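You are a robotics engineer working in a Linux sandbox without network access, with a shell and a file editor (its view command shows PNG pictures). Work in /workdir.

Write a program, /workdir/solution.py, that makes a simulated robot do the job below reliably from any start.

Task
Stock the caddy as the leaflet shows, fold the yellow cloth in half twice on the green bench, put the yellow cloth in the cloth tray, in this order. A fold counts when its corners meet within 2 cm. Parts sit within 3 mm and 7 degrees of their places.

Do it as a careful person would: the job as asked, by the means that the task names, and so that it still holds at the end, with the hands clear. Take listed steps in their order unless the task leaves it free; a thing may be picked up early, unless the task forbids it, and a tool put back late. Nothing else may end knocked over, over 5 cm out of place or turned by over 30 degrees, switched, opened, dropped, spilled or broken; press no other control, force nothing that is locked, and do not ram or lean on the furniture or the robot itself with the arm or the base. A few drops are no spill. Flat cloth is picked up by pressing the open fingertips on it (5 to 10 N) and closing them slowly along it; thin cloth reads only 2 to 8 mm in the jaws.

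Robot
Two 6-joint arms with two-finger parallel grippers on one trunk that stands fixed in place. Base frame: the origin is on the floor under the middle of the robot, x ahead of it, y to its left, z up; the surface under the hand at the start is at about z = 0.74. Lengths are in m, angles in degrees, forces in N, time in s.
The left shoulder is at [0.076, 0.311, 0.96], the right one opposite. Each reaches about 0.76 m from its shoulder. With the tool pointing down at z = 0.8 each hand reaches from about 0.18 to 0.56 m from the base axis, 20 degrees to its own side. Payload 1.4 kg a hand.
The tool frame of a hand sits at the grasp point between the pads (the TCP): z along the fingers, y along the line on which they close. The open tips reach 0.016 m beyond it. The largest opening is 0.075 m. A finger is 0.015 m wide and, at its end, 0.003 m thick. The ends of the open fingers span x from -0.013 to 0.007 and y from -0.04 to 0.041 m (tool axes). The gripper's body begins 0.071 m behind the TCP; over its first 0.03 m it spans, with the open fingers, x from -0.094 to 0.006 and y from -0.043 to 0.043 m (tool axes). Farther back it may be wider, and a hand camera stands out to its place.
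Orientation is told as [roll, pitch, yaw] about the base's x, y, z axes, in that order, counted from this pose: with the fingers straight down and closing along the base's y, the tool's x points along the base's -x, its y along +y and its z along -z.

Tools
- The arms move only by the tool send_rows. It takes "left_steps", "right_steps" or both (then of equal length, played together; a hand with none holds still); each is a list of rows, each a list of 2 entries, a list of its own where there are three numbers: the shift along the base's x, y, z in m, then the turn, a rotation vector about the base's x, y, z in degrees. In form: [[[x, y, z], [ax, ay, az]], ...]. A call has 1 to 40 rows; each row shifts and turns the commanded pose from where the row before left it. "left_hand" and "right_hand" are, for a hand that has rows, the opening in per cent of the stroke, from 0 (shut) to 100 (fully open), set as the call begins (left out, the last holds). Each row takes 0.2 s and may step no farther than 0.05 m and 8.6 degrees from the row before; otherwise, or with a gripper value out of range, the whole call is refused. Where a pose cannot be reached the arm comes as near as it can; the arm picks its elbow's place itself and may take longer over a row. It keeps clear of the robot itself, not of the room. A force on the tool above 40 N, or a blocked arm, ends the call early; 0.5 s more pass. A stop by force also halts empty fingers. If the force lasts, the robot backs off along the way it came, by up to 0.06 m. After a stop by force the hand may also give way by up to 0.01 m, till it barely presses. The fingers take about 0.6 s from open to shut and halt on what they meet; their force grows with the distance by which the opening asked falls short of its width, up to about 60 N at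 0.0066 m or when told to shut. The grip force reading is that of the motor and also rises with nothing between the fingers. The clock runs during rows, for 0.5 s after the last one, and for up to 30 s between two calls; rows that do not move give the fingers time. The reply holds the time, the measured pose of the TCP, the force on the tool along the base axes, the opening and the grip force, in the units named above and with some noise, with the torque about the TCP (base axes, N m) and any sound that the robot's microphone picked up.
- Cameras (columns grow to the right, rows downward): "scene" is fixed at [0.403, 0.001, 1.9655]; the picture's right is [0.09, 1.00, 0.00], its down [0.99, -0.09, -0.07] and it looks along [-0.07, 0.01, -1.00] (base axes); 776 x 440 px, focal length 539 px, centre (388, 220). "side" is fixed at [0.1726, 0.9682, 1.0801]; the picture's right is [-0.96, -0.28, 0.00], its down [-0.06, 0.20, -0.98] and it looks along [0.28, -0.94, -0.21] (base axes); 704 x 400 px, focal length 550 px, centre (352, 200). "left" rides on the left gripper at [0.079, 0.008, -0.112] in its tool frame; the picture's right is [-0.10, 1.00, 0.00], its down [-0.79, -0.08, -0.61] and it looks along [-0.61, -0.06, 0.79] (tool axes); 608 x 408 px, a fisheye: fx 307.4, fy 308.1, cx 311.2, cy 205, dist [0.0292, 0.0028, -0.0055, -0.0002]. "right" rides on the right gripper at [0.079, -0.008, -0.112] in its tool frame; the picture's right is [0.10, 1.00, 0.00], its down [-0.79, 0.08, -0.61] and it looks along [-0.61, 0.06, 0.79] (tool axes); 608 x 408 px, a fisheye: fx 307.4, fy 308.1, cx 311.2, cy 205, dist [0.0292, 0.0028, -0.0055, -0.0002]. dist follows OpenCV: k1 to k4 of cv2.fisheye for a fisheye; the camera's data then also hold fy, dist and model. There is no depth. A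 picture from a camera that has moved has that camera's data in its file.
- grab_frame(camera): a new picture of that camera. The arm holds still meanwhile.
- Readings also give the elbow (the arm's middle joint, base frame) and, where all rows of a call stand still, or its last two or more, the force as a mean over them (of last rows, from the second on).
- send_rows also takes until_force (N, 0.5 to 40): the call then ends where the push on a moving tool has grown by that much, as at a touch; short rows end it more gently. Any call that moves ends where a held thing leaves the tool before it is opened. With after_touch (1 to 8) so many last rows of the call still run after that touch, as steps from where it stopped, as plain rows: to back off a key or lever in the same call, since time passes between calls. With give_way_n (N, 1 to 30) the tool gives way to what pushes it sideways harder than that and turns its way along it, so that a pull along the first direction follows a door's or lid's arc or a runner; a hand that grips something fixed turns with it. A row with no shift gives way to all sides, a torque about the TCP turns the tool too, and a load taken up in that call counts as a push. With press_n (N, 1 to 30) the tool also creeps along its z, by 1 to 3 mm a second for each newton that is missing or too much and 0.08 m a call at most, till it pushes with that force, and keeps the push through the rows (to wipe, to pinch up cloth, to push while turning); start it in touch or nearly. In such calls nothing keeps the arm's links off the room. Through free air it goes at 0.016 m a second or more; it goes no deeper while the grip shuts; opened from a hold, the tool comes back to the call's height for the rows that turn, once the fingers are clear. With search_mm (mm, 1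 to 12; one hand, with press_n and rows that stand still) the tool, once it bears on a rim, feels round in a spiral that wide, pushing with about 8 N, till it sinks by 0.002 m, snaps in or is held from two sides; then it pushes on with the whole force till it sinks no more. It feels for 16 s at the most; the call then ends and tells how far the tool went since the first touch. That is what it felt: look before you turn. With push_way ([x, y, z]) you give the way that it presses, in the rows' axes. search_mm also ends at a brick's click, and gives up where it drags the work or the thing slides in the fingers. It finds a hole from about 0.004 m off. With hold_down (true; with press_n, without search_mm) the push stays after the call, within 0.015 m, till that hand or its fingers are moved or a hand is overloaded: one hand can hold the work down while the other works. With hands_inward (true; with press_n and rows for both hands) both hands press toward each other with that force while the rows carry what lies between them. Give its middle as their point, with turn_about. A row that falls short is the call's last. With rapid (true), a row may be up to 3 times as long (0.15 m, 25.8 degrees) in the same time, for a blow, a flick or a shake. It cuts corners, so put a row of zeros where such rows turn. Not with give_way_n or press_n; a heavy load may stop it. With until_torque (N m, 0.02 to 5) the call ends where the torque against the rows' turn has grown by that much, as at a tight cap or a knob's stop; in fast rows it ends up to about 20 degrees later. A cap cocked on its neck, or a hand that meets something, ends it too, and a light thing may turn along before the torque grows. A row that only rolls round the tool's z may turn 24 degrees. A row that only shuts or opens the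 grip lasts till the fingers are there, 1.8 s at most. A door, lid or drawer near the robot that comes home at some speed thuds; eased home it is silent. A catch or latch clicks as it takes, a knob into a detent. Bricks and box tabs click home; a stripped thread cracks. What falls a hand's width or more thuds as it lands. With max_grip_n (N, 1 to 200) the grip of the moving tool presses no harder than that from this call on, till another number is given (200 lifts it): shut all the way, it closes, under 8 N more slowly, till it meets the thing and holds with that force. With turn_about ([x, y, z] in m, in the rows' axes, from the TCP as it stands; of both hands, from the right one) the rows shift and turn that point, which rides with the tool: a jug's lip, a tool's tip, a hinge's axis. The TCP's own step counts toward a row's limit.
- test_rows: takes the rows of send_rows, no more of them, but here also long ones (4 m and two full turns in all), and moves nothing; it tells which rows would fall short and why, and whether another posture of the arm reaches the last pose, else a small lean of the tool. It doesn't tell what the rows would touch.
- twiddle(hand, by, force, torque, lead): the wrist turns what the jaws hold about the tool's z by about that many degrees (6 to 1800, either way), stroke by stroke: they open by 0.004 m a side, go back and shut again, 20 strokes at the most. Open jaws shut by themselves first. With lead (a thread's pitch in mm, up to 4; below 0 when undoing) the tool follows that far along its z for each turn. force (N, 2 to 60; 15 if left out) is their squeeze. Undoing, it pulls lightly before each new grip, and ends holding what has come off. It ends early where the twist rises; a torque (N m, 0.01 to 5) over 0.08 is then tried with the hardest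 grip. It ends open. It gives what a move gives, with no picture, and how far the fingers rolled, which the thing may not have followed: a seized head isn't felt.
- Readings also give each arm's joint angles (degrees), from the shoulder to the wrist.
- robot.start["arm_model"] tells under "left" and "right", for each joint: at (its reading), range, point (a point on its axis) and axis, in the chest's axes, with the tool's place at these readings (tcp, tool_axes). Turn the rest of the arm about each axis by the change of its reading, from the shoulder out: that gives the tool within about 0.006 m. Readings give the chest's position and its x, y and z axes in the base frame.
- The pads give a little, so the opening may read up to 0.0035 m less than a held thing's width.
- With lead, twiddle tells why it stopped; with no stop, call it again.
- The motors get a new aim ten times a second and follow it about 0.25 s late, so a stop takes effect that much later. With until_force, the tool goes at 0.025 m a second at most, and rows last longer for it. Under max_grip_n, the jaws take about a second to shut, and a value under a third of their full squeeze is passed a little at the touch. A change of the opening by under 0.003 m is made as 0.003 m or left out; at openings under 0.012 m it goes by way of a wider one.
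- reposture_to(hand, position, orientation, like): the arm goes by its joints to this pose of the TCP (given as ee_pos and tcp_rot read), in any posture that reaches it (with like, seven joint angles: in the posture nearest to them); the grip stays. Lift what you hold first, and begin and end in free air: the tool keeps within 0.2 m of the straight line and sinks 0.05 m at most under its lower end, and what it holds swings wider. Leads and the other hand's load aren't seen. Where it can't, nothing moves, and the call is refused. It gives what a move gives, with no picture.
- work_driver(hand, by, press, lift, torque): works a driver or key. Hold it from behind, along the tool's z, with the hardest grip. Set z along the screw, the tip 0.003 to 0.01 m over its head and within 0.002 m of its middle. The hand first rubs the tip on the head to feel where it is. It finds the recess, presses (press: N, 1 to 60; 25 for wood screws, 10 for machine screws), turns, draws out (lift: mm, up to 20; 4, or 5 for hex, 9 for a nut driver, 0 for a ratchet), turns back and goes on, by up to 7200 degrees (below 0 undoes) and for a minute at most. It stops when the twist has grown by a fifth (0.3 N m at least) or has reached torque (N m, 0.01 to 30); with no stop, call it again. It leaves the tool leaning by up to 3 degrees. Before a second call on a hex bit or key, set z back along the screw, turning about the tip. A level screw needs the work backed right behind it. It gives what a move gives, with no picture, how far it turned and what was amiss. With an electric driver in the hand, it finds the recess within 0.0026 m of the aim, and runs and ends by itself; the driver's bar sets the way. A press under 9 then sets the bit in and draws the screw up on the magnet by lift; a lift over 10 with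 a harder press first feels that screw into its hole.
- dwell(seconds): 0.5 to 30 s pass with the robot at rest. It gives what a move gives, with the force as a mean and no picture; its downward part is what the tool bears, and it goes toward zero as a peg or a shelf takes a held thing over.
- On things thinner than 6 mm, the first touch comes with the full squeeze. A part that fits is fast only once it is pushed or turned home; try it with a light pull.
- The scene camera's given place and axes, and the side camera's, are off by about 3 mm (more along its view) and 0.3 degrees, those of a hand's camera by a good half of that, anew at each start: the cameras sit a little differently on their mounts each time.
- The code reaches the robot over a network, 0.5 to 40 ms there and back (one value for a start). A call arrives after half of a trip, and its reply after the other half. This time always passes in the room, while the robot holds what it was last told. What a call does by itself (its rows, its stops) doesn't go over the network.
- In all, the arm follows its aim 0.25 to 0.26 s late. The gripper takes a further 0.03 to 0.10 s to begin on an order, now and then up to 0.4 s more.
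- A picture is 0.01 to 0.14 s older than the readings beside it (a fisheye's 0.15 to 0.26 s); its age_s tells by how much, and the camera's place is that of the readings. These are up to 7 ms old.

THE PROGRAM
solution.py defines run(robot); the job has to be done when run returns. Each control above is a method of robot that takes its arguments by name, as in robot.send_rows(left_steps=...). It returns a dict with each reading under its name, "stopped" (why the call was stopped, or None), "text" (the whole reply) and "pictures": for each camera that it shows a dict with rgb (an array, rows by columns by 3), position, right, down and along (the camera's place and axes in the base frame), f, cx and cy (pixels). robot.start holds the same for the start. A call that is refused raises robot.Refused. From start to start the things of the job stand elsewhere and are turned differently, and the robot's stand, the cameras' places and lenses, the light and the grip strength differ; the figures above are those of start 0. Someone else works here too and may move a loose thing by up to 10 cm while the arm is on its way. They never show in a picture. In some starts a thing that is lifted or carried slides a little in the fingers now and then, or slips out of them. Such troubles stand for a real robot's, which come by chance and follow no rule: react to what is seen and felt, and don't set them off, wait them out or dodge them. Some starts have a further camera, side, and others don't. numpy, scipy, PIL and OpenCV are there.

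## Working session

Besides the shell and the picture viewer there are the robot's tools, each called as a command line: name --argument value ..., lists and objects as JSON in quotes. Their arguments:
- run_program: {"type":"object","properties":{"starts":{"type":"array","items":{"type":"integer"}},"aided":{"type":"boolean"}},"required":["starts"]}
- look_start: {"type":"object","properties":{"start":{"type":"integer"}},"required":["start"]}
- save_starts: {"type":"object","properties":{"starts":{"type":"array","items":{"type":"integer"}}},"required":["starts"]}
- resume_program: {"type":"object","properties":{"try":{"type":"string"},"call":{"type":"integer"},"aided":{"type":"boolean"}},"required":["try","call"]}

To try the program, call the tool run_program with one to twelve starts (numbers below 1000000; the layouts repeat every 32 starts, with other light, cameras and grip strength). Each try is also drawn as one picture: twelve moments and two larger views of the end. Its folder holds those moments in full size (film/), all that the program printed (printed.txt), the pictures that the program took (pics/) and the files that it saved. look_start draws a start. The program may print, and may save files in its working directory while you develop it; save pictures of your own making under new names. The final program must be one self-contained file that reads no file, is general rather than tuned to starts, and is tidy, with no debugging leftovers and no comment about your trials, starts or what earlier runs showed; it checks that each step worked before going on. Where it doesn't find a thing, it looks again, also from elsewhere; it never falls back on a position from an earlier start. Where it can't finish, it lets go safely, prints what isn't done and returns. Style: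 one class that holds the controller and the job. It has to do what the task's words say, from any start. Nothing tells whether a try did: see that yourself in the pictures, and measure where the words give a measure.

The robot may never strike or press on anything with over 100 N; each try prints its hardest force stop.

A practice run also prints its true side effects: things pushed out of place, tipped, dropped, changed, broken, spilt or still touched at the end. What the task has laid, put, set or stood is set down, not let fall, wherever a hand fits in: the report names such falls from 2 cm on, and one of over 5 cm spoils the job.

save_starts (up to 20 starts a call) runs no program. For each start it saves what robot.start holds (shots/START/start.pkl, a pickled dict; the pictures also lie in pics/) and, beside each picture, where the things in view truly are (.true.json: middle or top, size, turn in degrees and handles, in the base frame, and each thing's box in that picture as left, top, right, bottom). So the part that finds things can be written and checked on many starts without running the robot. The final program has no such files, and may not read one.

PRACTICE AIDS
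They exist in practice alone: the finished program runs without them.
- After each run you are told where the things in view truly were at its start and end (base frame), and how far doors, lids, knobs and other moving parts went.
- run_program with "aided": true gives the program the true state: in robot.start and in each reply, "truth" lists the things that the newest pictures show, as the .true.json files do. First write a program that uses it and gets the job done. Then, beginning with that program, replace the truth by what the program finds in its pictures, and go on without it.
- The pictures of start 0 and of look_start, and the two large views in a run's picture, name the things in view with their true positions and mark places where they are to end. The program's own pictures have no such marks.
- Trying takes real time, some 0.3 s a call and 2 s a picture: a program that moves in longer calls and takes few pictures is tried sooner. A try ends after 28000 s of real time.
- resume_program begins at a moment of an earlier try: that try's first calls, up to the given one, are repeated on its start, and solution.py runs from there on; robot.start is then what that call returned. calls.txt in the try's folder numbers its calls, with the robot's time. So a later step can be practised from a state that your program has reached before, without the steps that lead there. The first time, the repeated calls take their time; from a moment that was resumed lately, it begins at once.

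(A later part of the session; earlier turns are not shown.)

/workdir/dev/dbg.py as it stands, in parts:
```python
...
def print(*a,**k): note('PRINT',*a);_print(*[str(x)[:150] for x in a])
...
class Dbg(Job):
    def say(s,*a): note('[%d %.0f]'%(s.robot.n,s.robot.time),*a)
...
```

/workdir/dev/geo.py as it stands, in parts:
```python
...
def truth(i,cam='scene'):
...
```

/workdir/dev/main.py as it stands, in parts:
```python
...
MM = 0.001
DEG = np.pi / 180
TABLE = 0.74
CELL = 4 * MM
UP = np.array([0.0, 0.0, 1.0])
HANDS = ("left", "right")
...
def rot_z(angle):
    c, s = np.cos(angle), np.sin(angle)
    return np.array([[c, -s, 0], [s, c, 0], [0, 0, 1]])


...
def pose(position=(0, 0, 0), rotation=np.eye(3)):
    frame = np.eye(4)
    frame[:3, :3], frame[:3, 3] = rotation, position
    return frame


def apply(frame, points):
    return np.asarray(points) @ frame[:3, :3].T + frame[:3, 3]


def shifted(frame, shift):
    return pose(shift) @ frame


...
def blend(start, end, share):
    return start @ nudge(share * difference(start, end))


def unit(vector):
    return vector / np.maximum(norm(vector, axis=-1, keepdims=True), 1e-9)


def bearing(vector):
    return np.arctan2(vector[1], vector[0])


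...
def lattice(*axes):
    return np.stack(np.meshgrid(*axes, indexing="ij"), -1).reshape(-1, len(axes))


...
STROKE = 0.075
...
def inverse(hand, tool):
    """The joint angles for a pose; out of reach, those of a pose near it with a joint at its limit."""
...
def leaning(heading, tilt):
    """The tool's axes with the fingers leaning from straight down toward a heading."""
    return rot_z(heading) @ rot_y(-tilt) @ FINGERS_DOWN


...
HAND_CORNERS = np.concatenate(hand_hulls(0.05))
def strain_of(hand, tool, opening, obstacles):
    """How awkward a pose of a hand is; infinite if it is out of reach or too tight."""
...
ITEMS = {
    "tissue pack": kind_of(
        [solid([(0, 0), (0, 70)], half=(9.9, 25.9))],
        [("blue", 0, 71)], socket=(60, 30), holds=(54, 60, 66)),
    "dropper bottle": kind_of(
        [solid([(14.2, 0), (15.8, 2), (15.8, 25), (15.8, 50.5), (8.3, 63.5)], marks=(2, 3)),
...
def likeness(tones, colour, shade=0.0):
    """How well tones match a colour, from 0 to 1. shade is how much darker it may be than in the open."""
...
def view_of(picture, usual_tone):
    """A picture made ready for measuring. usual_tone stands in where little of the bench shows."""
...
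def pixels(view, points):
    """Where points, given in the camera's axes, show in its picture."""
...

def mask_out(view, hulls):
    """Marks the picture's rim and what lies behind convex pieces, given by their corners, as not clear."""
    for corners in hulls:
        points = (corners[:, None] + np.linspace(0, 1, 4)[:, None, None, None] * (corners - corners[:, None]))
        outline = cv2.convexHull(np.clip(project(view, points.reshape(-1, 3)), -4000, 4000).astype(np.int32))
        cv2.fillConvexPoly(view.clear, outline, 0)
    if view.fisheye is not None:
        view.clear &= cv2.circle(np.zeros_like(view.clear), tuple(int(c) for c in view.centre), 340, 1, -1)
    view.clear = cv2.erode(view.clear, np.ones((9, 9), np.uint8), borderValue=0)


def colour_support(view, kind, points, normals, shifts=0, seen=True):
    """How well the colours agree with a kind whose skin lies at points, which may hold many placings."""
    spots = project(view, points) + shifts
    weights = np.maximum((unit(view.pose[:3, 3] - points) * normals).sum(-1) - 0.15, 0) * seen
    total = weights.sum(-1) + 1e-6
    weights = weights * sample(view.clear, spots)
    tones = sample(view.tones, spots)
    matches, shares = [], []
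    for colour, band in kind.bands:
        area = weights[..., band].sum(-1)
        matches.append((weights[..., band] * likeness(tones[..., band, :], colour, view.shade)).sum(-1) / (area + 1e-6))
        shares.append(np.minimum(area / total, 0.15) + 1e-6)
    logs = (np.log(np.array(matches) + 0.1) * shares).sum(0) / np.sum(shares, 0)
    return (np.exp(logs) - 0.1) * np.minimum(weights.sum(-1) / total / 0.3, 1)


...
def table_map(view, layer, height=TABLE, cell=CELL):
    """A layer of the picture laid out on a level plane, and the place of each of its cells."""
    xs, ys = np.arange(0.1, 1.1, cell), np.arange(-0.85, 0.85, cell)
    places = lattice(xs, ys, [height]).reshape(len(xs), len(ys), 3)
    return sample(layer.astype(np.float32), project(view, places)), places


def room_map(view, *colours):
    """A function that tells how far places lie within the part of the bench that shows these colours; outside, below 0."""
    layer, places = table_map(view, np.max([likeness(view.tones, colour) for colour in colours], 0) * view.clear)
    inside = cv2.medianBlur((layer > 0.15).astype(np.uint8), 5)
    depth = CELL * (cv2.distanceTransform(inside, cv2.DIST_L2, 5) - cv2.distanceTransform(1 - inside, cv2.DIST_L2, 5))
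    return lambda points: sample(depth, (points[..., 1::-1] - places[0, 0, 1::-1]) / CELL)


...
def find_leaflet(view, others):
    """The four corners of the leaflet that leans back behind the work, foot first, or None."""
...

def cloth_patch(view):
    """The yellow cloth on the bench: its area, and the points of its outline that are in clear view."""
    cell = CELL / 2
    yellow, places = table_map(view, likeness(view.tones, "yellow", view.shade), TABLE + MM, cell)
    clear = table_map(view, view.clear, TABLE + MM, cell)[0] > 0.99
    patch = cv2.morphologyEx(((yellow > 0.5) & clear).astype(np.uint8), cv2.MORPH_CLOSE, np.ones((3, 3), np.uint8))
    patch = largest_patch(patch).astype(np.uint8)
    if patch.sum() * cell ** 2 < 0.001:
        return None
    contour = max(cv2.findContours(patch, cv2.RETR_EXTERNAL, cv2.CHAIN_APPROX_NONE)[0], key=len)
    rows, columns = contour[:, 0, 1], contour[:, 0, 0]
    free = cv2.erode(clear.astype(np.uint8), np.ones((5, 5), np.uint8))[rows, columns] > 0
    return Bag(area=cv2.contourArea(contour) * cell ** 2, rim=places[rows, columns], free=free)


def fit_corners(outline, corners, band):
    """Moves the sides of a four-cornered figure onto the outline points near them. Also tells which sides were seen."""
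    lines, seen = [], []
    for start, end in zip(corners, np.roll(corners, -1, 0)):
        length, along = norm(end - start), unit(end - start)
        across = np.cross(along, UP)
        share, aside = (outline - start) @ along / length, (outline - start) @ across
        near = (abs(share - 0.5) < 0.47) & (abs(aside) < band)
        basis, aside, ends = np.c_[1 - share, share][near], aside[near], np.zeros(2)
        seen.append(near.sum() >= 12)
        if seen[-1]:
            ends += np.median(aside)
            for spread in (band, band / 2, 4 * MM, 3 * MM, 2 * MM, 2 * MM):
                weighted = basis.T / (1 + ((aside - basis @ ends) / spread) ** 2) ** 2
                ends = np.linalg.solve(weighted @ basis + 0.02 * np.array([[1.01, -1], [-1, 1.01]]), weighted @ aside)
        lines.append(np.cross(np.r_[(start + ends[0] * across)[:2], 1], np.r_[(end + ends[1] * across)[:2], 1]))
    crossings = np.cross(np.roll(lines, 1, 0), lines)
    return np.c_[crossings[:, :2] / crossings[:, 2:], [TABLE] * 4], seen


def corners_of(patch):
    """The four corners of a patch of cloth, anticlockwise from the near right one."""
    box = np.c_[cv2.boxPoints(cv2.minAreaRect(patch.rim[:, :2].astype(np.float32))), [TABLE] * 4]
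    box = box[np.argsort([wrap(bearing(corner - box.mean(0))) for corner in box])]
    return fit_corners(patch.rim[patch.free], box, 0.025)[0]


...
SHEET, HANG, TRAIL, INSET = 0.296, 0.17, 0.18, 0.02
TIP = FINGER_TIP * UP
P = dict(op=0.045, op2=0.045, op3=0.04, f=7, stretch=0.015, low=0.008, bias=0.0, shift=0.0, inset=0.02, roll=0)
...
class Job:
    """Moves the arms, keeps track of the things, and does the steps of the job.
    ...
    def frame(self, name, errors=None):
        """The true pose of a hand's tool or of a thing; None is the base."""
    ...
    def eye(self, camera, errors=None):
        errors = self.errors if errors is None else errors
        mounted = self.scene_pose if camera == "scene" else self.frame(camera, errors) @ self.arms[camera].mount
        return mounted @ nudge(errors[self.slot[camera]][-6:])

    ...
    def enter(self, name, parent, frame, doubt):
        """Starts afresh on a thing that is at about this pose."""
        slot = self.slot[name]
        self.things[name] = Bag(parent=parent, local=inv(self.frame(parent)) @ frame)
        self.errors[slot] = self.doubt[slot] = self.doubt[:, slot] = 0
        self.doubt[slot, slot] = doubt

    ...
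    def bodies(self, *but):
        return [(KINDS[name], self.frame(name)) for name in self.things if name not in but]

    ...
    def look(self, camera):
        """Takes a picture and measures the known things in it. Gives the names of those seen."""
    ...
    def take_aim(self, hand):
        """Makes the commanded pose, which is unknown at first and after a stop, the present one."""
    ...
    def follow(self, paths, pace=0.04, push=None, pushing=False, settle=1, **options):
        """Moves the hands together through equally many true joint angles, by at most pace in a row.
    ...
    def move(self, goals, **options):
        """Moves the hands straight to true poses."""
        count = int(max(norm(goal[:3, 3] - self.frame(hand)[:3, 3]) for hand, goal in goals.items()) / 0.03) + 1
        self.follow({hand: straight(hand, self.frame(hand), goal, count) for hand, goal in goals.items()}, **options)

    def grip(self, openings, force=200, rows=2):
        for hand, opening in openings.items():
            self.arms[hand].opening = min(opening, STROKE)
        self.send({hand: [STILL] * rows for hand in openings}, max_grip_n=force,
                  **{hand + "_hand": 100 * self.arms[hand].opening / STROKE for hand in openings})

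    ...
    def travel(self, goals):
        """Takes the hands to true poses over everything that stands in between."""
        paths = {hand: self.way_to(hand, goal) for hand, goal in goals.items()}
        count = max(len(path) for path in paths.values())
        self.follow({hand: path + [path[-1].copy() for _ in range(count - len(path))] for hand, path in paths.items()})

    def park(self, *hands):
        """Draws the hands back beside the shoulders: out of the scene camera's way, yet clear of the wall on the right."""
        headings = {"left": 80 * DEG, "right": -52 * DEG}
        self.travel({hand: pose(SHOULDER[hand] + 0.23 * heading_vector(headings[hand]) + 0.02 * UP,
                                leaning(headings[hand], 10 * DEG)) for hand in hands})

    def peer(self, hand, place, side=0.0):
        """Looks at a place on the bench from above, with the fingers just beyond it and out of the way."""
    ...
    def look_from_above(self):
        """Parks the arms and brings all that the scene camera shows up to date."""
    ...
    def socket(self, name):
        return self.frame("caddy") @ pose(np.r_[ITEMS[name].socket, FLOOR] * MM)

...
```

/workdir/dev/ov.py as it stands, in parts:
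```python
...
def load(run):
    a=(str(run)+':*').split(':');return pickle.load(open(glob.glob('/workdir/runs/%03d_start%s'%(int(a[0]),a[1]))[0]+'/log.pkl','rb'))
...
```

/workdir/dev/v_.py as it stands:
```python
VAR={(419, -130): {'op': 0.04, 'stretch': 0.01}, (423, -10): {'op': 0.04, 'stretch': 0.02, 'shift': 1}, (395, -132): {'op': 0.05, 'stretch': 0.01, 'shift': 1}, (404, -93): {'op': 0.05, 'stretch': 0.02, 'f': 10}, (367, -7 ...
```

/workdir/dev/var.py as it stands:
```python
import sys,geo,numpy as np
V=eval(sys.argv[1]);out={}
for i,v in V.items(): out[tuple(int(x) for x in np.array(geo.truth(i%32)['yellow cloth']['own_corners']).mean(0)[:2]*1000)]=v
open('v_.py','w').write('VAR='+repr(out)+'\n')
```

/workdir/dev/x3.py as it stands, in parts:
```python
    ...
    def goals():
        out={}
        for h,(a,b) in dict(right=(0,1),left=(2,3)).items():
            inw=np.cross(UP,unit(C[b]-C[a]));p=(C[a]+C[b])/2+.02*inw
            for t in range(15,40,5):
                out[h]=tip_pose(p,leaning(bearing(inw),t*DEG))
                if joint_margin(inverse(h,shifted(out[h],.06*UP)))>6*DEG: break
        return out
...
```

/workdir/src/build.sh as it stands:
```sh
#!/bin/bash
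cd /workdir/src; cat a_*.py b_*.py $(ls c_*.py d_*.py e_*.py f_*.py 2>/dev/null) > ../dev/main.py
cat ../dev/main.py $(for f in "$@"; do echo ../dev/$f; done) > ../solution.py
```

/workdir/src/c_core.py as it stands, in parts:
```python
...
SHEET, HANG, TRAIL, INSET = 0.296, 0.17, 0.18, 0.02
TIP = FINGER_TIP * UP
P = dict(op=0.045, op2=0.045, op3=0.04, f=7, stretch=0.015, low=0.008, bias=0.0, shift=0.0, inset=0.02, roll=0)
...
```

```bash
cd /workdir/src; cp e_cloth.py ../dev/e_cloth_old.txt
python - <<'E'
import re
s=open('b_vision.py').read()
a=s.index('def mask_out');b=s.index('def colour_support')
s=s[:a]+'''def mask_out(view, hulls):
    """Marks the picture's rim and what lies behind convex pieces, given by their corners, as not clear."""
    for corners in hulls:
        points = corners[:, None] + np.linspace(0, 1, 7)[:, None, None, None] * (corners - corners[:, None])
        points = apply(inv(view.pose), points.reshape(-1, 3))
        points = points[unit(points)[:, 2] > 0.3]
        if len(points):
            cv2.fillConvexPoly(view.clear, cv2.convexHull(pixels(view, points).astype(np.int32)), 0)
    if view.fisheye is not None:
        view.clear &= cv2.circle(np.zeros_like(view.clear), tuple(int(c) for c in view.centre), 340, 1, -1)
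    view.clear = cv2.erode(view.clear, np.ones((9, 9), np.uint8), borderValue=0)


'''+s[b:]
a=s.index('def cloth_patch');b=s.index('def fit_corners')
s=s[:a]+'''def cloth_patch(view):
    """The yellow cloth on the bench: its area, the points of its outline, and which of them are in clear view."""
    cell = CELL / 2
    yellow, places = table_map(view, likeness(view.tones, "yellow", view.shade), TABLE + MM, cell)
    clear = table_map(view, view.clear, TABLE + MM, cell)[0] > 0.99
    patch = cv2.morphologyEx(((yellow > 0.5) & clear).astype(np.uint8), cv2.MORPH_CLOSE, np.ones((3, 3), np.uint8))
    contours = cv2.findContours(patch, cv2.RETR_EXTERNAL, cv2.CHAIN_APPROX_NONE)[0]
    areas = np.array([cv2.contourArea(contour) * cell ** 2 for contour in contours])
    if areas.max(initial=0) < 0.001:
        return None
    kept = np.flatnonzero(areas > (0.5 if view.fisheye is None else 0.05) * areas.max())
    columns, rows = np.concatenate([contours[k][:, 0] for k in kept]).T
    free = cv2.erode(clear.astype(np.uint8), np.ones((5, 5), np.uint8))[rows, columns] > 0
    return Bag(area=areas[kept].sum(), rim=places[rows, columns], free=free)


'''+s[b:]
open('b_vision.py','w').write(s)

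s=open('c_core.py').read()
s=re.sub(r'P = dict\(.*\n','''P = dict(op=(0.045, 0.045), f=(7, 7), stretch=(0.015, 0.008), low=0.008, bias=(0.003, 0.003), inset=(0.02, 0.02), roll=0,
         tilt=35, ft=5, at="free", r=0.065, close=0, op3=0.04, f3=7, over=0.02)
''',s)
open('c_core.py','w').write(s)
E
cat > e_cloth.py <<'E'

    # ---- the cloth
    # A fold's frame lies on the bench in the middle of the fold, with its y along the fold. The cloth is pinched on
    # the fold and lifted, so that both halves hang and their corners meet; then it is laid down, trailing behind.
    # Corners are listed anticlockwise; the fold is to cut the first side, on the right, and the third in halves.

    @staticmethod
    def fold_frame(start, end):
        return pose((start + end) / 2, rot_z(bearing(end - start) - np.pi / 2))

    @staticmethod
    def fold_ends(corners):
        return corners[:2].mean(0), corners[2:].mean(0)

    @staticmethod
    def pinch_grasp(along, heading, tilt):
        """A tool's pose in a fold's frame, with the fingertips on the fold."""
        return pose((0, along, 0), leaning(heading * DEG, tilt * DEG)) @ pose(-TIP)

    @staticmethod
    def laying(end, way, hang=HANG, trail=TRAIL):
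        """A fold's poses from hanging to lying at end, with the cloth trailing toward way times its x."""
        return [end @ pose((way * trail * share, 0, P["low"] + (hang - P["low"]) * share)) for share in np.linspace(1, 0, 9)]

    def bench_cost(self):
        """A function that tells how badly the cloth would lie on a rectangle, given by a frame and its spans."""
        floor, things = room_map(self.overview, "bench", "yellow"), cKDTree(self.obstacles()[:, :2])

        def cost(frame, xs, ys):
            points = apply(frame, lattice(np.linspace(*xs, 9), np.linspace(*ys, 11), [0]))
            room = min(floor(points).min() + 0.01, things.query(points[:, :2])[0].min())
            return (max(0.015 - room, 0) / 0.007) ** 2

        return cost

    def plan_lay(self, fold, choices, ends, opening):
        """The easiest way to pinch a fold, with one of the choices of grasps for each hand, and lay it down.

        ends lists (cost, way, poses of the fold as it is laid), cheapest first.
        """
        obstacles, best = self.obstacles(), Bag(strain=np.inf)
        choices = {hand: [(cost + strain_of(hand, shifted(fold, 6 * MM * UP) @ grasp, opening, obstacles), grasp)
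                          for cost, grasp in options] for hand, options in choices.items()}
        least = sum(min(cost for cost, _ in options) for options in choices.values())
        for strain, way, path in ends:
            if strain + least >= best.strain:
                break
            grasps = {}
            for hand, options in choices.items():
                strains = [cost + sum(strain_of(hand, frame @ grasp, 0.02, obstacles) for frame in path[::4]) / 3
                           if cost < np.inf else cost for cost, grasp in options]
                strain, grasps[hand] = strain + min(strains), options[np.argmin(strains)][1]
            if strain < best.strain:
                best = Bag(strain=strain, fold=fold, grasps=grasps, path=path, way=way)
        return best

    def plan_fold(self, corners, cost):
        """The easiest way to fold the cloth where it lies, and lay it down near by."""
        right, left = self.fold_ends(corners)
        fold, width, ends = self.fold_frame(right, left), norm(left - right), []
        stage = int(width < 0.75 * SHEET)
        for way, back, aside in itertools.product((1, -1), np.arange(0.03, 0.16, 0.03), np.arange(-0.04, 0.05, 0.02)):
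            end = fold @ pose((-way * back, aside, 0))
            astray = norm(apply(end, (way * SHEET / 4, 0, 0))[:2] - ((0.43, -0.04), (0.4, -0.08))[stage])
            room = cost(end, (-way * 0.01, way * (TRAIL - 0.01)), (-width / 2, width / 2))
            ends.append((room + (astray / 0.08) ** 2, way, self.laying(end, way)))
        tilts = ((15, 22, 30, 38), (P["tilt"],))[stage]
        choices = {hand: [(((tilt - tilts[0]) / 20) ** 2, self.pinch_grasp(side * (width / 2 - P["inset"][stage]), -side * 90, tilt))
                          for tilt in tilts] for hand, side in zip(HANDS, (1, -1))}
        plan = self.plan_lay(fold, choices, sorted(ends, key=lambda option: option[0])[:12], 0.06)
        plan.stage = stage
        return plan

    def survey_cloth(self):
        """The corners of the cloth, anticlockwise from the near right one, as seen from above."""
        for _ in range(3):
            self.look_from_above()
            patch = cloth_patch(self.view)
            if patch is not None:
                return corners_of(patch)
        raise RuntimeError("the cloth is nowhere to be seen")

    def sight_cloth(self, hand, corners, band=0.02):
        """Corrects the corners of the cloth, or of a part of it, by a hand's picture."""
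        self.look(hand)
        mask_out(self.view, [apply(frame, lattice(*np.c_[-kind.half, kind.half], (0, kind.height))) for kind, frame in self.bodies()])
        patch = cloth_patch(self.view)
        if patch is None:
            raise RuntimeError("the cloth has been moved")
        corners, seen = fit_corners(patch.rim[patch.free], corners, band)
        if not seen[1] or not seen[3]:
            raise RuntimeError("the cloth has been moved")
        return corners

    def press(self, goals, force):
        self.move({hand: shifted(goal, 0.008 * UP) for hand, goal in goals.items()}, pace=0.015)
        self.move(goals, pace=0.006, push=(-force * UP, TIP), settle=2)

    def rise(self, hands, height=0.07):
        self.move({hand: shifted(self.frame(hand), height * UP) for hand in hands}, pace=0.02)

    def plan_slide(self, corners, cost):
        """The best way to draw and turn the cloth to where both hands can fold it, as a hand and its poses."""
        right, left = self.fold_ends(corners)
        start, width, options = self.fold_frame(right, left), norm(left - right), []
        yaw, spans = bearing(start[:, 0]), ((-SHEET / 2, SHEET / 2), (-width / 2, width / 2))
        spins = {-yaw, -yaw + np.pi * np.sign(yaw) * (abs(yaw) > 1), 0.0 if abs(yaw) < 0.5 else -yaw}
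        for dx, dy, spin in itertools.product(np.arange(-0.16, 0.09, 0.02), np.arange(-0.1, 0.13, 0.02), spins):
            end = shifted(start, (dx, dy, 0)) @ pose(rotation=rot_z(spin))
            room = cost(end, *spans) + 0.3 * cost(blend(start, end, 0.6), *spans) + (np.hypot(dx, dy) / 0.12) ** 2
            options.append((room + (norm(end[:2, 3] - (0.42, -0.02)) / 0.1) ** 2, room, end))
        obstacles, best = self.obstacles(), Bag(strain=np.inf)
        for _, strain, end in sorted(options, key=lambda option: option[0])[:14]:
            moved = apply(end @ inv(start), corners)
            strain += self.plan_fold(moved if end[0, 0] > 0 else np.roll(moved, 2, 0), cost).strain
            backs = (0.1, 0.05) if width > 0.75 * SHEET else (0,)
            for hand, back, heading, tilt in itertools.product(HANDS, backs, range(0, 360, 45), (0, 10, 20, 30)):
                if strain < best.strain:
                    grasp = pose((-back, 0, 0)) @ self.pinch_grasp(0, heading, tilt)
                    tools = [blend(start, end, share) @ grasp for share in np.linspace(0, 1, 9)]
                    total = strain + tilt / 30 + (backs[0] - back) * 10 + 0.3 * sum(
                        strain_of(hand, shifted(tool, 6 * MM * UP), STROKE, obstacles) for tool in tools[::4])
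                    if total < best.strain:
                        best = Bag(strain=total, hand=hand, tools=tools)
        return best

    def slide_cloth(self, slide):
        self.grip({slide.hand: 0.07})
        self.travel({slide.hand: shifted(slide.tools[0], 0.03 * UP)})
        self.press({slide.hand: slide.tools[0]}, P["ft"])
        self.follow({slide.hand: [inverse(slide.hand, tool) for tool in slide.tools[1:]]}, pace=0.012,
                    push=(-P["ft"] * UP, TIP), pushing=True)
        self.rise([slide.hand])

    def pinch_fold(self, plan, corners):
        """Pinches the cloth at both ends of the fold. Each hand aims by the corners of the part next to it.

        On closing, both ends of that part must come in alike.
        """
        def goal(hand):
            right, left = self.fold_ends(parts[hand])
            along = (norm(left - right) / 2 - P["inset"][plan.stage]) * (1 if hand == "left" else -1)
            grasp = plan.grasps[hand]
            return self.fold_frame(right, left) @ pose((plan.way * P["bias"][plan.stage], along, 0) - apply(grasp, TIP)) @ grasp

        def ends(hand, corners):
            corners = self.sight_cloth(hand, corners)
            return abs(apply(inv(self.frame(hand)), (corners[[1, 3]] + corners[[2, 0]]) / 2)[:, 1])

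        opening = P["op"][plan.stage]
        inner = [corner + 0.09 * unit(other - corner) for corner, other in zip(corners, corners[::-1])]
        parts = {"left": np.array([*inner[3:1:-1], *corners[2:]]), "right": np.array([*corners[:2], *inner[1::-1]])}
        self.grip(dict.fromkeys(HANDS, opening))
        self.travel({hand: shifted(goal(hand), (0, side * 0.015, 0.07)) for hand, side in zip(HANDS, (1, -1))})
        for attempt in range(3):
            for hand in HANDS:
                parts[hand] = self.sight_cloth(hand, parts[hand], 0.03)
            self.press({hand: goal(hand) for hand in HANDS}, P["f"][plan.stage])
            before = {hand: ends(hand, parts[hand]) for hand in HANDS}
            self.grip(dict.fromkeys(HANDS, 0), force=6, rows=12)
            soft = {hand: self.arms[hand].gap for hand in parts}
            self.grip(dict.fromkeys(HANDS, 0))
            good = True
            for hand, part in parts.items():
                come = before[hand] - ends(hand, part + 0.4 * opening * unit(part[1] - part[0]) * np.c_[[1, -1, -1, 1]])
                self.say("PINCH", hand, before[hand] * 1000, come * 1000, "soft %.1f firm %.1f" % (soft[hand] * 1000, self.arms[hand].gap * 1000), self.arms[hand].force)
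                good &= abs(come[0] - come[1]) < 0.014 and come.sum() > 0.6 * opening and self.arms[hand].gap > 1.6 * MM
            self.cl("pinched")
            if good or plan.stage:
                return
            self.grip(dict.fromkeys(HANDS, opening), rows=4)
            self.rise(HANDS)
        raise RuntimeError("the fingers do not get hold of the cloth")

    def carry(self, frames, grasps, **options):
        self.follow({hand: [inverse(hand, frame @ grasp) for frame in frames] for hand, grasp in grasps.items()}, **options)

    def hang_and_lay(self, plan):
        """Lifts the pinched fold until the cloth hangs, lays it down as planned and lets go."""
        right, left = (apply(self.frame(hand), TIP) * (1, 1, 0) + TABLE * UP for hand in HANDS[::-1])
        fold, half = self.fold_frame(right, left), SHEET / (2, 4)[plan.stage] - P["inset"][plan.stage]
        slack, taut = ({hand: shifted(plan.grasps[hand], (0, side * (half + stretch), 0) - apply(plan.grasps[hand], TIP))
                        for hand, side in zip(HANDS, (1, -1))} for stretch in (0, P["stretch"][plan.stage]))
        top = shifted(fold, (plan.path[0][2, 3] - TABLE) * UP)
        self.carry([shifted(fold, 0.015 * UP)], taut, pace=0.008)
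        self.carry([blend(fold, top, share) for share in np.linspace(0.25, 1, 6)], taut, pace=0.025)
        self.cl("lifted", *HANDS)
        self.carry([blend(top, plan.path[0], share) for share in np.linspace(0.125, 1, 8)], taut, pace=0.025, settle=3)
        self.carry(plan.path, taut, pace=0.015)
        self.carry(plan.path[-1:], slack, pace=0.01)
        self.cl("laid", *HANDS)
        self.grip(dict.fromkeys(HANDS, 0.025), rows=3)
        self.rise(HANDS, 0.08)

    def fold(self):
        """Folds the cloth in half across its length, after sliding it to where that can be done."""
        for attempt in range(4):
            corners, cost = self.survey_cloth(), self.bench_cost()
            self.cl("survey")
            if norm(corners[0] - corners[1]) < 0.75 * norm(corners[1] - corners[2]):
                corners = np.roll(corners, 1, 0)
            plan = self.plan_fold(corners, cost)
            right, left = self.fold_ends(corners)
            here = plan.strain + cost(plan.fold if plan.strain < np.inf else np.eye(4), (-0.1, 0.1), np.array((-0.5, 0.5)) * norm(left - right))
            self.say("HERE", plan.strain, here)
            if here < 9 + 3 * attempt:
                break
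            slide = self.plan_slide(corners, cost)
            if slide.strain > here - 2:
                break
            self.say("SLIDE", slide.strain, slide.hand, slide.tools[0][:3, 3] * 1000, slide.tools[-1][:3, 3] * 1000)
            self.slide_cloth(slide)
        if plan.strain == np.inf:
            raise RuntimeError("there is no room to fold the cloth")
        self.say("PLAN", plan.strain, plan.path[-1][:3, 3] * 1000, plan.way)
        self.pinch_fold(plan, corners)
        self.hang_and_lay(plan)
        return plan

    def stow_cloth(self, spot):
        """spot is where, from the cloth's middle, it is to be pinched."""
        corners = self.survey_cloth()
        middle, out = corners.mean(0), spot - corners.mean(0)
        marks = np.r_[corners, (corners + np.roll(corners, 1, 0)) / 2]
        which = norm(marks - spot, axis=1).argmin()

        def pinch_frame(corners):
            mark = np.r_[corners, (corners + np.roll(corners, 1, 0)) / 2][which]
            return pose(mark, rot_z(bearing(mark - corners.mean(0)))) @ pose((-P["r"], 0, 0))

        half = norm(marks[which] - middle)
        length, ends = 2 * half - P["r"], []
        for quarter in range(4):
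            end = self.frame("tray") @ pose(4 * MM * UP, rot_z((quarter + 0.5 * (which < 4)) * np.pi / 2)) @ pose((half - P["r"] + 0.005, 0, 0))
            ends.append((0, -1, self.laying(end, -1, length + 0.012, length + P["over"] - 0.01)))
        choices = [((tilt / 20) ** 2, self.pinch_grasp(0, heading + P["close"], tilt)) for heading in (0, 180) for tilt in (0, 10, 20, 30)]
        plan = self.plan_lay(pinch_frame(corners), {"right": choices}, ends, P["op3"])
        if plan.strain == np.inf:
            raise RuntimeError("there is no way to the tray")
        grasp = plan.grasps["right"]
        self.say("PLAN3", plan.strain, plan.path[-1][:3, 3] * 1000, "heading %.0f tilt %.0f" % (bearing(-grasp[:, 0]) / DEG, np.arccos(-grasp[2, 2]) / DEG))
        self.grip({"right": P["op3"]})
        self.travel({"right": shifted(plan.fold, 0.08 * UP) @ grasp})
        self.look("right")
        patch = cloth_patch(self.view)
        fold = pinch_frame(fit_corners(patch.rim[patch.free], corners, 0.02)[0])
        self.press({"right": fold @ grasp}, P["f3"])
        self.cl("pressed", "right")
        self.grip({"right": 0}, force=6, rows=12)
        soft = self.arms["right"].gap
        self.grip({"right": 0})
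        self.say("PINCH3", soft * 1000, self.arms["right"].gap * 1000)
        self.cl("pinched", "right")
        lift = self.laying(fold, -1, length + 0.05, length / 2)[::-1]
        self.carry(lift, plan.grasps, pace=0.015)
        self.cl("lifted", "right")
        first, last = (inverse("right", frame @ grasp) for frame in (lift[-1], shifted(plan.path[0], 0.035 * UP)))
        self.follow({"right": list(np.linspace(first, last, 12)[1:])}, pace=0.025, settle=3)
        self.cl("over", "right")
        self.carry(plan.path, plan.grasps, pace=0.015)
        self.cl("laid", "right")
        self.grip({"right": P["op3"]}, rows=3)
        self.rise(["right"], 0.08)
E
cat > ../dev/x4.py <<'E'
def cl(j,tag,*cams):
    if tag not in('start','FOLD1','FOLD2','TRAY','survey'):
        for c in (*cams,'scene'): j.robot.grab_frame(camera=c)
    t=j.robot.truth.get('yellow cloth');c=np.array(t['own_corners'])*1000
    j.say('CLOTH',tag,c.round().astype(int).tolist(),'top',t.get('top_z'),'open',t.get('lies_open'))
    r=lambda v:v[:2].round().astype(int).tolist()
    if tag=='FOLD1' or tag=='survey' and norm(c[0]-c[3])<100: print(tag,r(c[0]-c[3]),r(c[1]-c[2]))
    if tag in('FOLD2','TRAY'): print(tag,[r(x-c.mean(0)) for x in c],round(max(norm(a-b) for a in c for b in c)))
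    return c
Dbg.cl=cl
VAR={}
def experiment(j):
    for h in HANDS: j.take_aim(h)
    j.look_from_above()
    c=cl(j,'start');V=VAR[min(VAR,key=lambda k:norm(c.mean(0)[:2]-k))];P.update(V);print(V)
    for side in (.3,-.4): j.peer('left',j.frame('caddy')[:3,3],side)
    j.peer('left',j.frame('caddy')[:3,3]*.5+.5*c.mean(0)/1000,-.8)
    j.park('left')
    for side in (.6,-.4,0): j.peer('right',j.frame('tray')[:3,3],side)
    p=j.fold();print('way',p.way)
    p=j.fold();print('way',p.way)
    C=j.survey_cloth();c=cl(j,'FOLD2').mean(0)/1000;m=C.mean(0)
    along=p.path[-1][:3,0]*p.way;side=p.path[-1][:3,1]*np.sign((c-m)@p.path[-1][:3,1])
    a,b={'free':(1,1),'closed':(-1,-1),'fold2':(-1,0),'open2':(1,0),'fold1':(0,-1),'open1':(0,1)}[P['at']]
    j.stow_cloth(m+.075*(a*along+b*side))
    j.survey_cloth();cl(j,'TRAY')
E
cat > ../dev/t_cplan.py <<'E'
from main import *;import geo,time,sys,main
np.set_printoptions(precision=0,suppress=True,linewidth=200)
class R: pass
def one(i):
    r=R();r.start=geo.load(i);j=Job(r);T=geo.truth(i)
    for n,t in(('caddy','caddy'),('tray','cloth tray')):
        o=T[t];m=o.get('centre',o.get('top'));j.enter(n,None,pose((m[0],m[1],TABLE),rot_z(o['yaw']*DEG)),np.eye(6)*1e-6)
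    for n in ITEMS: j.enter(n,'caddy',j.socket(n),np.eye(6)*1e-6)
    v=view_of(r.start['pictures']['scene'],j.tone['scene']);j.leaflet=find_leaflet(v,j.bodies())
    b=T['green bench'];b=np.array(b.get('top',b.get('centre'))[:2])
    main.room_map=lambda *a:(lambda p:(np.array([.395,.605])-abs(p[...,:2]-b)).min(-1))
    C=np.array(T['yellow cloth']['own_corners'])[[1,2,3,0]];C[:,2]=TABLE;cost=j.bench_cost();t=time.time();out='%d'%i
    for stage in(0,1):
        p=j.plan_fold(C,cost);out+=' | %s here %.1f'%(C.mean(0)[:2]*1000,p.strain)
        if p.strain>9:
            s=j.plan_slide(C,cost)
            if s.strain==np.inf: return out+' NO SLIDE'
            if s.strain<p.strain-2:
                C=apply(s.tools[-1]@inv(s.tools[0]),C)
                if C[1,0]<C[0,0]: C=np.roll(C,2,0)
                p=j.plan_fold(C,cost);out+=' -> %s %.1f/%.1f %s'%(C.mean(0)[:2]*1000,s.strain,p.strain,s.hand[0])
        out+=' way %d'%p.way
        e=p.path[-1]@pose((p.way*.074,0,-.008));C=np.roll(apply(e,np.array([[-.075,-.148,0],[.075,-.148,0],[.075,.148,0],[-.075,.148,0]])),1,0)
    return out+' end %s %.1fs'%(e[:2,3]*1000,time.time()-t)
if __name__=='__main__':
    import multiprocessing as mp
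    for o in mp.Pool(8).map(one,list(map(int,sys.argv[1:])) or range(32)): print(o)
E
./build.sh; cd ../dev; nproc; time OMP_NUM_THREADS=1 python t_cplan.py
```

```text
2
0 | [ 419. -130.] here 4.1 way -1 | [401. -92.] here inf NO SLIDE
1 | [482.  53.] here 3.6 way -1 | [437.  14.] here inf NO SLIDE
2 | [444.  35.] here 6.7 way -1 | [401.  57.] here inf NO SLIDE
3 | [472.  31.] here 6.0 way -1 | [487.  31.] here inf NO SLIDE
4 | [424. -10.] here 3.2 way -1 | [415. -33.] here inf NO SLIDE
5 | [ 564. -159.] here inf -> [464. -99.] 4.4/3.3 r way -1 | [420. -59.] here inf NO SLIDE
6 | [ 501. -161.] here inf -> [ 441. -101.] 3.9/3.4 r way -1 | [403. -56.] here inf NO SLIDE
7 | [488.  26.] here 3.4 way -1 | [448. -18.] here inf NO SLIDE
8 | [ 395. -132.] here 3.6 way -1 | [411. -92.] here inf NO SLIDE
9 | [460.   1.] here 3.3 way -1 | [416.   1.] here inf NO SLIDE
10 | [602. -83.] here inf -> [502. -63.] 4.6/3.4 r way -1 | [458. -43.] here inf NO SLIDE
11 | [367. -73.] here 2.9 way -1 | [419. -40.] here inf NO SLIDE
12 | [527. -48.] here inf -> [467. -48.] 3.6/3.2 r way -1 | [423. -48.] here inf NO SLIDE
13 | [ 441. -142.] here 4.0 way -1 | [ 427. -102.] here inf NO SLIDE
14 | [404. -93.] here 3.1 way -1 | [420. -53.] here inf NO SLIDE
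15 | [ 514. -100.] here inf -> [454. -80.] 3.4/3.1 r way -1 | [410. -40.] here inf NO SLIDE
16 | [ 495. -138.] here 5.6 way -1 | [ 449. -124.] here inf NO SLIDE
17 | [ 448. -144.] here inf -> [408. -84.] 3.9/3.5 r way -1 | [424. -83.] here inf NO SLIDE
18 | [512.  -4.] here 3.8 way -1 | [470. -28.] here inf NO SLIDE
19 | [593.  28.] here inf -> [493.  27.] 4.6/3.4 l way -1 | [449. -13.] here inf NO SLIDE
20 | [474. -56.] here 3.1 way -1 | [430. -38.] here inf NO SLIDE
21 | [517.  -1.] here 4.0 way -1 | [473. -19.] here inf NO SLIDE
22 | [ 477. -114.] here inf -> [437. -73.] 3.5/3.2 r way -1 | [393. -33.] here inf NO SLIDE
23 | [ 475. -104.] here 3.5 way -1 | [427. -69.] here inf NO SLIDE
24 | [560. -16.] here inf -> [460.   3.] 4.6/3.4 r way -1 | [416.   3.] here inf NO SLIDE
25 | [424.  31.] here 4.5 way -1 | [439.  28.] here inf NO SLIDE
26 | [488. -74.] here 4.1 way -1 | [445. -81.] here inf NO SLIDE
27 | [ 410. -149.] here 6.2 way -1 | [ 396. -149.] here inf NO SLIDE
28 | [460. -99.] here 8.2 way -1 | [416. -99.] here inf NO SLIDE
29 | [426. -63.] here 3.1 way -1 | [405. -25.] here inf NO SLIDE
30 | [429. -77.] here 3.2 way -1 | [410. -40.] here inf NO SLIDE
31 | [387.  57.] here 4.4 way -1 | [376.  36.] here inf NO SLIDE
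real	0m15.075s
user	0m28.154s
sys	0m0.401s
```

```bash
cd /workdir/dev; cat > t1.py <<'E'
from main import *
np.set_printoptions(precision=0,suppress=True,linewidth=200)
for tilt in (25,30,35,40):
  for x in (.3,.36,.42,.48,.54):
    o=''
    for hand,side in zip(HANDS,(1,-1)):
      for z in (.006,.17):
        t=pose((x,-.04,TABLE+z))@Job.pinch_grasp(side*.055,-side*90,tilt);q=inverse(hand,t)
        o+=' %s %.1f'%(q/DEG,strain_of(hand,t,.06,np.zeros((1,3))))
    print(tilt,x,o,(apply(t,HAND_CORNERS)[:,2].min()-TABLE-z)*1000)
E
python t1.py
```

```text
25 0.3  [-46.  30.  32.  10. -17.  41.] 0.3 [-46.  12.  14.  45. -17.  41.] 0.4 [ 35.  23.  44.   8.  20. -52.] 0.5 [ 35.   2.  25.  48.  20. -52.] 0.6 -2.958327832184832
25 0.36  [-40.  37.  18.  18. -19.  48.] 0.4 [-40.  22.   1.  51. -19.  48.] 0.5 [ 29.  31.  30.  16.  22. -58.] 0.6 [ 29.  13.  12.  52.  22. -58.] 0.7 -2.958327832184832
25 0.42  [-35.  46.   2.  27. -20.  53.] 0.5 [-35.  34. -17.  58. -20.  53.] 0.7 [ 25.  40.  14.  25.  23. -63.] 0.7 [ 25.  25.  -4.  58.  23. -63.] 0.9 -2.958327832184832
25 0.48  [-31.  57. -19.  39. -21.  57.] 0.6 [-31.  49. -44.  71. -21.  57.] inf [ 22.  50.  -6.  36.  23. -66.] 0.8 [ 22.  39. -26.  67.  23. -66.] 2.0 -2.958327832184832
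25 0.54  [-27.  74. -54.  58. -22.  60.] 2.8 [-27.  63. -66.  81. -22.  60.] inf [ 19.  64. -33.  50.  24. -69.] 0.9 [ 19.  62. -66.  84.  24. -69.] inf -2.958327832184832
30 0.3  [-44.  29.  36.   3. -21.  42.] 0.4 [-44.   9.  19.  40. -21.  42.] 0.4 [ 32.  22.  47.   4.  25. -54.] 0.6 [ 32.  -0.  29.  44.  25. -54.] 0.6 -3.500000000000031
30 0.36  [-38.  36.  22.  12. -23.  48.] 0.5 [-38.  19.   6.  45. -23.  48.] 0.5 [ 27.  30.  33.  12.  26. -60.] 0.7 [ 27.  11.  16.  48.  26. -60.] 0.7 -3.500000000000031
30 0.42  [-33.  44.   6.  22. -25.  53.] 0.6 [-33.  31. -11.  53. -25.  53.] 0.7 [ 23.  39.  16.  22.  27. -64.] 0.8 [ 23.  24.  -1.  54.  27. -64.] 0.9 -3.500000000000031
30 0.48  [-29.  55. -14.  33. -26.  57.] 0.7 [-29.  45. -35.  64. -26.  57.] 1.5 [ 20.  49.  -3.  33.  28. -67.] 0.9 [ 20.  37. -22.  63.  28. -67.] 1.3 -3.500000000000031
30 0.54  [-26.  70. -44.  50. -27.  61.] 0.9 [-26.  63. -66.  79. -27.  61.] inf [ 18.  62. -29.  47.  28. -70.] 1.0 [ 18.  60. -63.  83.  28. -70.] inf -3.500000000000031
35 0.3  [-42.  28.  40.  -3. -25.  42.] inf [-42.   6.  24.  35. -25.  42.] 0.4 [ 30.  22.  50.  -1.  30. -55.] inf [ 30.  -2.  32.  41.  30. -55.] 0.7 -4.0150350544573
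35 0.36  [-36.  35.  26.   6. -28.  49.] inf [-36.  17.  11.  40. -28.  49.] 0.5 [ 24.  30.  35.   9.  31. -61.] inf [ 24.  10.  19.  45.  31. -61.] 0.8 -4.0150350544573
35 0.42  [-31.  43.  10.  17. -29.  54.] inf [-31.  28.  -6.  48. -29.  54.] 0.7 [ 21.  39.  19.  19.  32. -65.] inf [ 21.  22.   3.  51.  32. -65.] 0.9 -4.0150350544573
35 0.48  [-27.  53.  -9.  28. -31.  58.] inf [-27.  42. -28.  58. -31.  58.] 0.9 [ 18.  48.  -0.  30.  33. -68.] inf [ 18.  36. -18.  60.  33. -68.] 1.2 -4.0150350544573
35 0.54  [-24.  67. -38.  44. -32.  61.] inf [-24.  63. -66.  77. -32.  61.] inf [ 16.  61. -25.  43.  33. -71.] inf [ 16.  55. -52.  76.  33. -71.] inf -4.0150350544573
40 0.3  [-40.  28.  44. -10. -29.  42.] inf [-40.   4.  28.  29. -29.  42.] 0.4 [ 27.  22.  52.  -6.  35. -57.] inf [ 27.  -4.  35.  38.  35. -57.] 0.7 -4.499513267805705
40 0.36  [-34.  35.  30.   0. -32.  49.] inf [-34.  15.  15.  35. -32.  49.] 0.6 [ 22.  30.  37.   5.  37. -62.] inf [ 22.   9.  22.  42.  37. -62.] 0.9 -4.499513267805705
40 0.42  [-29.  43.  14.  11. -34.  54.] inf [-29.  26.  -1.  42. -34.  54.] 0.7 [ 19.  39.  21.  15.  38. -66.] inf [ 19.  21.   6.  48.  38. -66.] 1.0 -4.499513267805705
40 0.48  [-26.  52.  -6.  23. -35.  58.] inf [-26.  40. -22.  53. -35.  58.] 0.8 [ 16.  48.   2.  27.  38. -69.] inf [ 16.  35. -15.  57.  38. -69.] 1.1 -4.499513267805705
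40 0.54  [-23.  66. -32.  39. -36.  61.] inf [-23.  63. -64.  74. -36.  61.] inf [ 14.  61. -23.  40.  39. -72.] inf [ 14.  53. -46.  71.  39. -72.] inf -4.499513267805705
```

```bash
cd /workdir/src; sed -i 's/^TIP = FINGER_TIP \* UP/TIP = np.array([0.006, 0.0, FINGER_TIP])/; s/inset=(0.02, 0.02)/inset=(0.014, 0.014)/' c_core.py; ./build.sh; cd ../dev; time OMP_NUM_THREADS=1 python t_cplan.py
```

```text
0 | [ 419. -130.] here 4.1 way -1 | [401. -92.] here inf -> [401. -52.] 3.3/3.0 r way -1 end [387. -92.] 4.6s
1 | [482.  53.] here 3.6 way -1 | [437.  14.] here inf -> [417.  -6.] 3.7/3.1 l way -1 end [403. -46.] 5.8s
2 | [444.  35.] here 6.7 way -1 | [401.  57.] here inf -> [401.  17.] 4.1/3.7 l way 1 end [355. -23.] 3.9s
3 | [472.  31.] here 6.0 way -1 | [487.  31.] here inf -> [447.  -9.] 4.4/3.6 l way 1 end [371. -49.] 4.8s
4 | [424. -10.] here 3.2 way -1 | [415. -33.] here inf -> [395. -33.] 3.2/2.9 r way -1 end [381. -73.] 4.8s
5 | [ 564. -159.] here inf -> [464. -99.] 4.4/3.3 r way -1 | [420. -59.] here inf -> [460. -59.] 4.4/3.4 r way -1 end [416. -79.] 11.6s
6 | [ 501. -161.] here inf -> [ 441. -101.] 3.9/3.3 r way -1 | [427. -61.] here inf -> [407. -41.] 3.3/3.0 r way -1 end [393. -81.] 14.5s
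7 | [488.  26.] here 3.4 way -1 | [448. -18.] here inf -> [428. -38.] 3.5/3.0 r way -1 end [384. -58.] 6.3s
8 | [ 395. -132.] here 3.6 way -1 | [411. -92.] here inf -> [411. -72.] 3.2/3.0 r way -1 end [397. -72.] 4.8s
9 | [460.   1.] here 3.3 way -1 | [416.   1.] here inf -> [396. -19.] 3.4/3.0 r way -1 end [382. -39.] 5.6s
10 | [602. -83.] here inf -> [502. -63.] 4.6/3.5 r way -1 | [458. -43.] here inf -> [518. -43.] 6.3/4.4 r way -1 end [473. -63.] 14.2s
11 | [367. -73.] here 2.9 way -1 | [419. -40.] here inf -> [399. -40.] 3.2/3.0 r way -1 end [385. -80.] 4.4s
12 | [527. -48.] here inf -> [467. -48.] 3.6/3.2 r way -1 | [423. -48.] here inf -> [403. -48.] 3.2/2.9 r way -1 end [389. -68.] 15.2s
13 | [ 441. -142.] here 4.0 way -1 | [ 427. -102.] here inf -> [407. -62.] 3.3/3.0 r way -1 end [393. -82.] 5.3s
14 | [404. -93.] here 3.1 way -1 | [420. -53.] here inf -> [400. -53.] 3.2/2.9 r way -1 end [386. -73.] 5.3s
15 | [ 514. -100.] here inf -> [454. -80.] 3.4/3.1 r way -1 | [410. -40.] here inf -> [410. -40.] 3.2/2.9 r way -1 end [395. -80.] 12.7s
16 | [ 495. -138.] here 5.6 way -1 | [ 449. -124.] here inf -> [ 429. -104.] 3.7/3.4 r way -1 end [ 385. -104.] 4.1s
17 | [ 448. -144.] here inf -> [408. -83.] 3.9/3.5 r way -1 | [424. -83.] here inf -> [404. -44.] 4.1/3.6 r way 1 end [388. -44.] 15.6s
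18 | [512.  -4.] here 3.8 way -1 | [470. -28.] here inf -> [430. -48.] 3.7/3.0 r way -1 end [386. -68.] 7.0s
19 | [593.  28.] here inf -> [493.  27.] 4.8/3.4 l way -1 | [449. -13.] here inf -> [529. -33.] 6.8/5.2 r way -1 end [485. -33.] 13.8s
20 | [474. -56.] here 3.1 way -1 | [430. -38.] here inf -> [470. -58.] 3.9/3.4 r way -1 end [426. -78.] 4.8s
21 | [517.  -1.] here 4.0 way -1 | [473. -19.] here inf -> [513. -19.] 5.7/4.3 r way -1 end [469. -59.] 3.0s
22 | [ 477. -114.] here inf -> [437. -74.] 3.5/3.2 r way -1 | [393. -34.] here inf -> [413. -34.] 3.3/3.0 r way -1 end [369. -74.] 10.5s
23 | [ 475. -104.] here 3.5 way -1 | [427. -69.] here inf -> [467. -69.] 3.8/3.3 r way -1 end [423. -69.] 5.2s
24 | [560. -16.] here inf -> [460.   3.] 4.6/3.4 r way -1 | [416.   3.] here inf -> [476. -37.] 4.6/3.7 r way -1 end [432. -37.] 9.7s
25 | [424.  31.] here 4.4 way -1 | [439.  28.] here inf -> [399.   8.] 3.8/3.3 l way -1 end [415. -32.] 4.3s
26 | [488. -74.] here 4.1 way -1 | [445. -81.] here inf -> [405. -61.] 4.0/3.6 r way -1 end [ 391. -101.] 4.2s
27 | [ 410. -149.] here 6.2 way -1 | [ 396. -149.] here inf -> [ 356. -109.] 3.9/3.5 r way 1 end [370. -89.] 3.4s
28 | [460. -99.] here 8.3 way -1 | [416. -99.] here inf -> [396. -79.] 3.9/3.5 r way 1 end [380. -59.] 3.0s
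29 | [426. -63.] here 3.1 way -1 | [405. -25.] here inf -> [405. -25.] 3.1/2.9 r way -1 end [391. -65.] 4.6s
30 | [429. -77.] here 3.2 way -1 | [410. -40.] here inf -> [410. -40.] 3.2/2.9 r way -1 end [396. -80.] 3.4s
31 | [387.  57.] here 4.4 way -1 | [376.  36.] here inf -> [376.  16.] 3.6/3.4 l way -1 end [392. -24.] 2.7s
real	0m29.996s
user	0m58.919s
sys	0m0.343s
```

```bash
cd /workdir/dev; python var.py "{0:dict(at='free',r=.04,close=0),1:dict(at='free',r=.04,close=90),4:dict(at='closed',r=.04,close=0),5:dict(at='closed',r=.04,close=90),8:dict(at='fold2',r=.02,close=0),9:dict(at='fold2',r=.028,close=90),11:dict(at='open2',r=.02,close=0,tilt=40),12:dict(at='open2',r=.028,close=90,tilt=40),14:dict(at='free',r=.05,close=0,tilt=40),20:dict(at='free',r=.05,close=90,tilt=32),29:dict(at='fold1',r=.02,close=0,tilt=30),30:dict(at='closed',r=.06,close=0,tilt=38)}"; cd ../src; ./build.sh dbg.py x4.py v_.py
```

```text
(no output)
```

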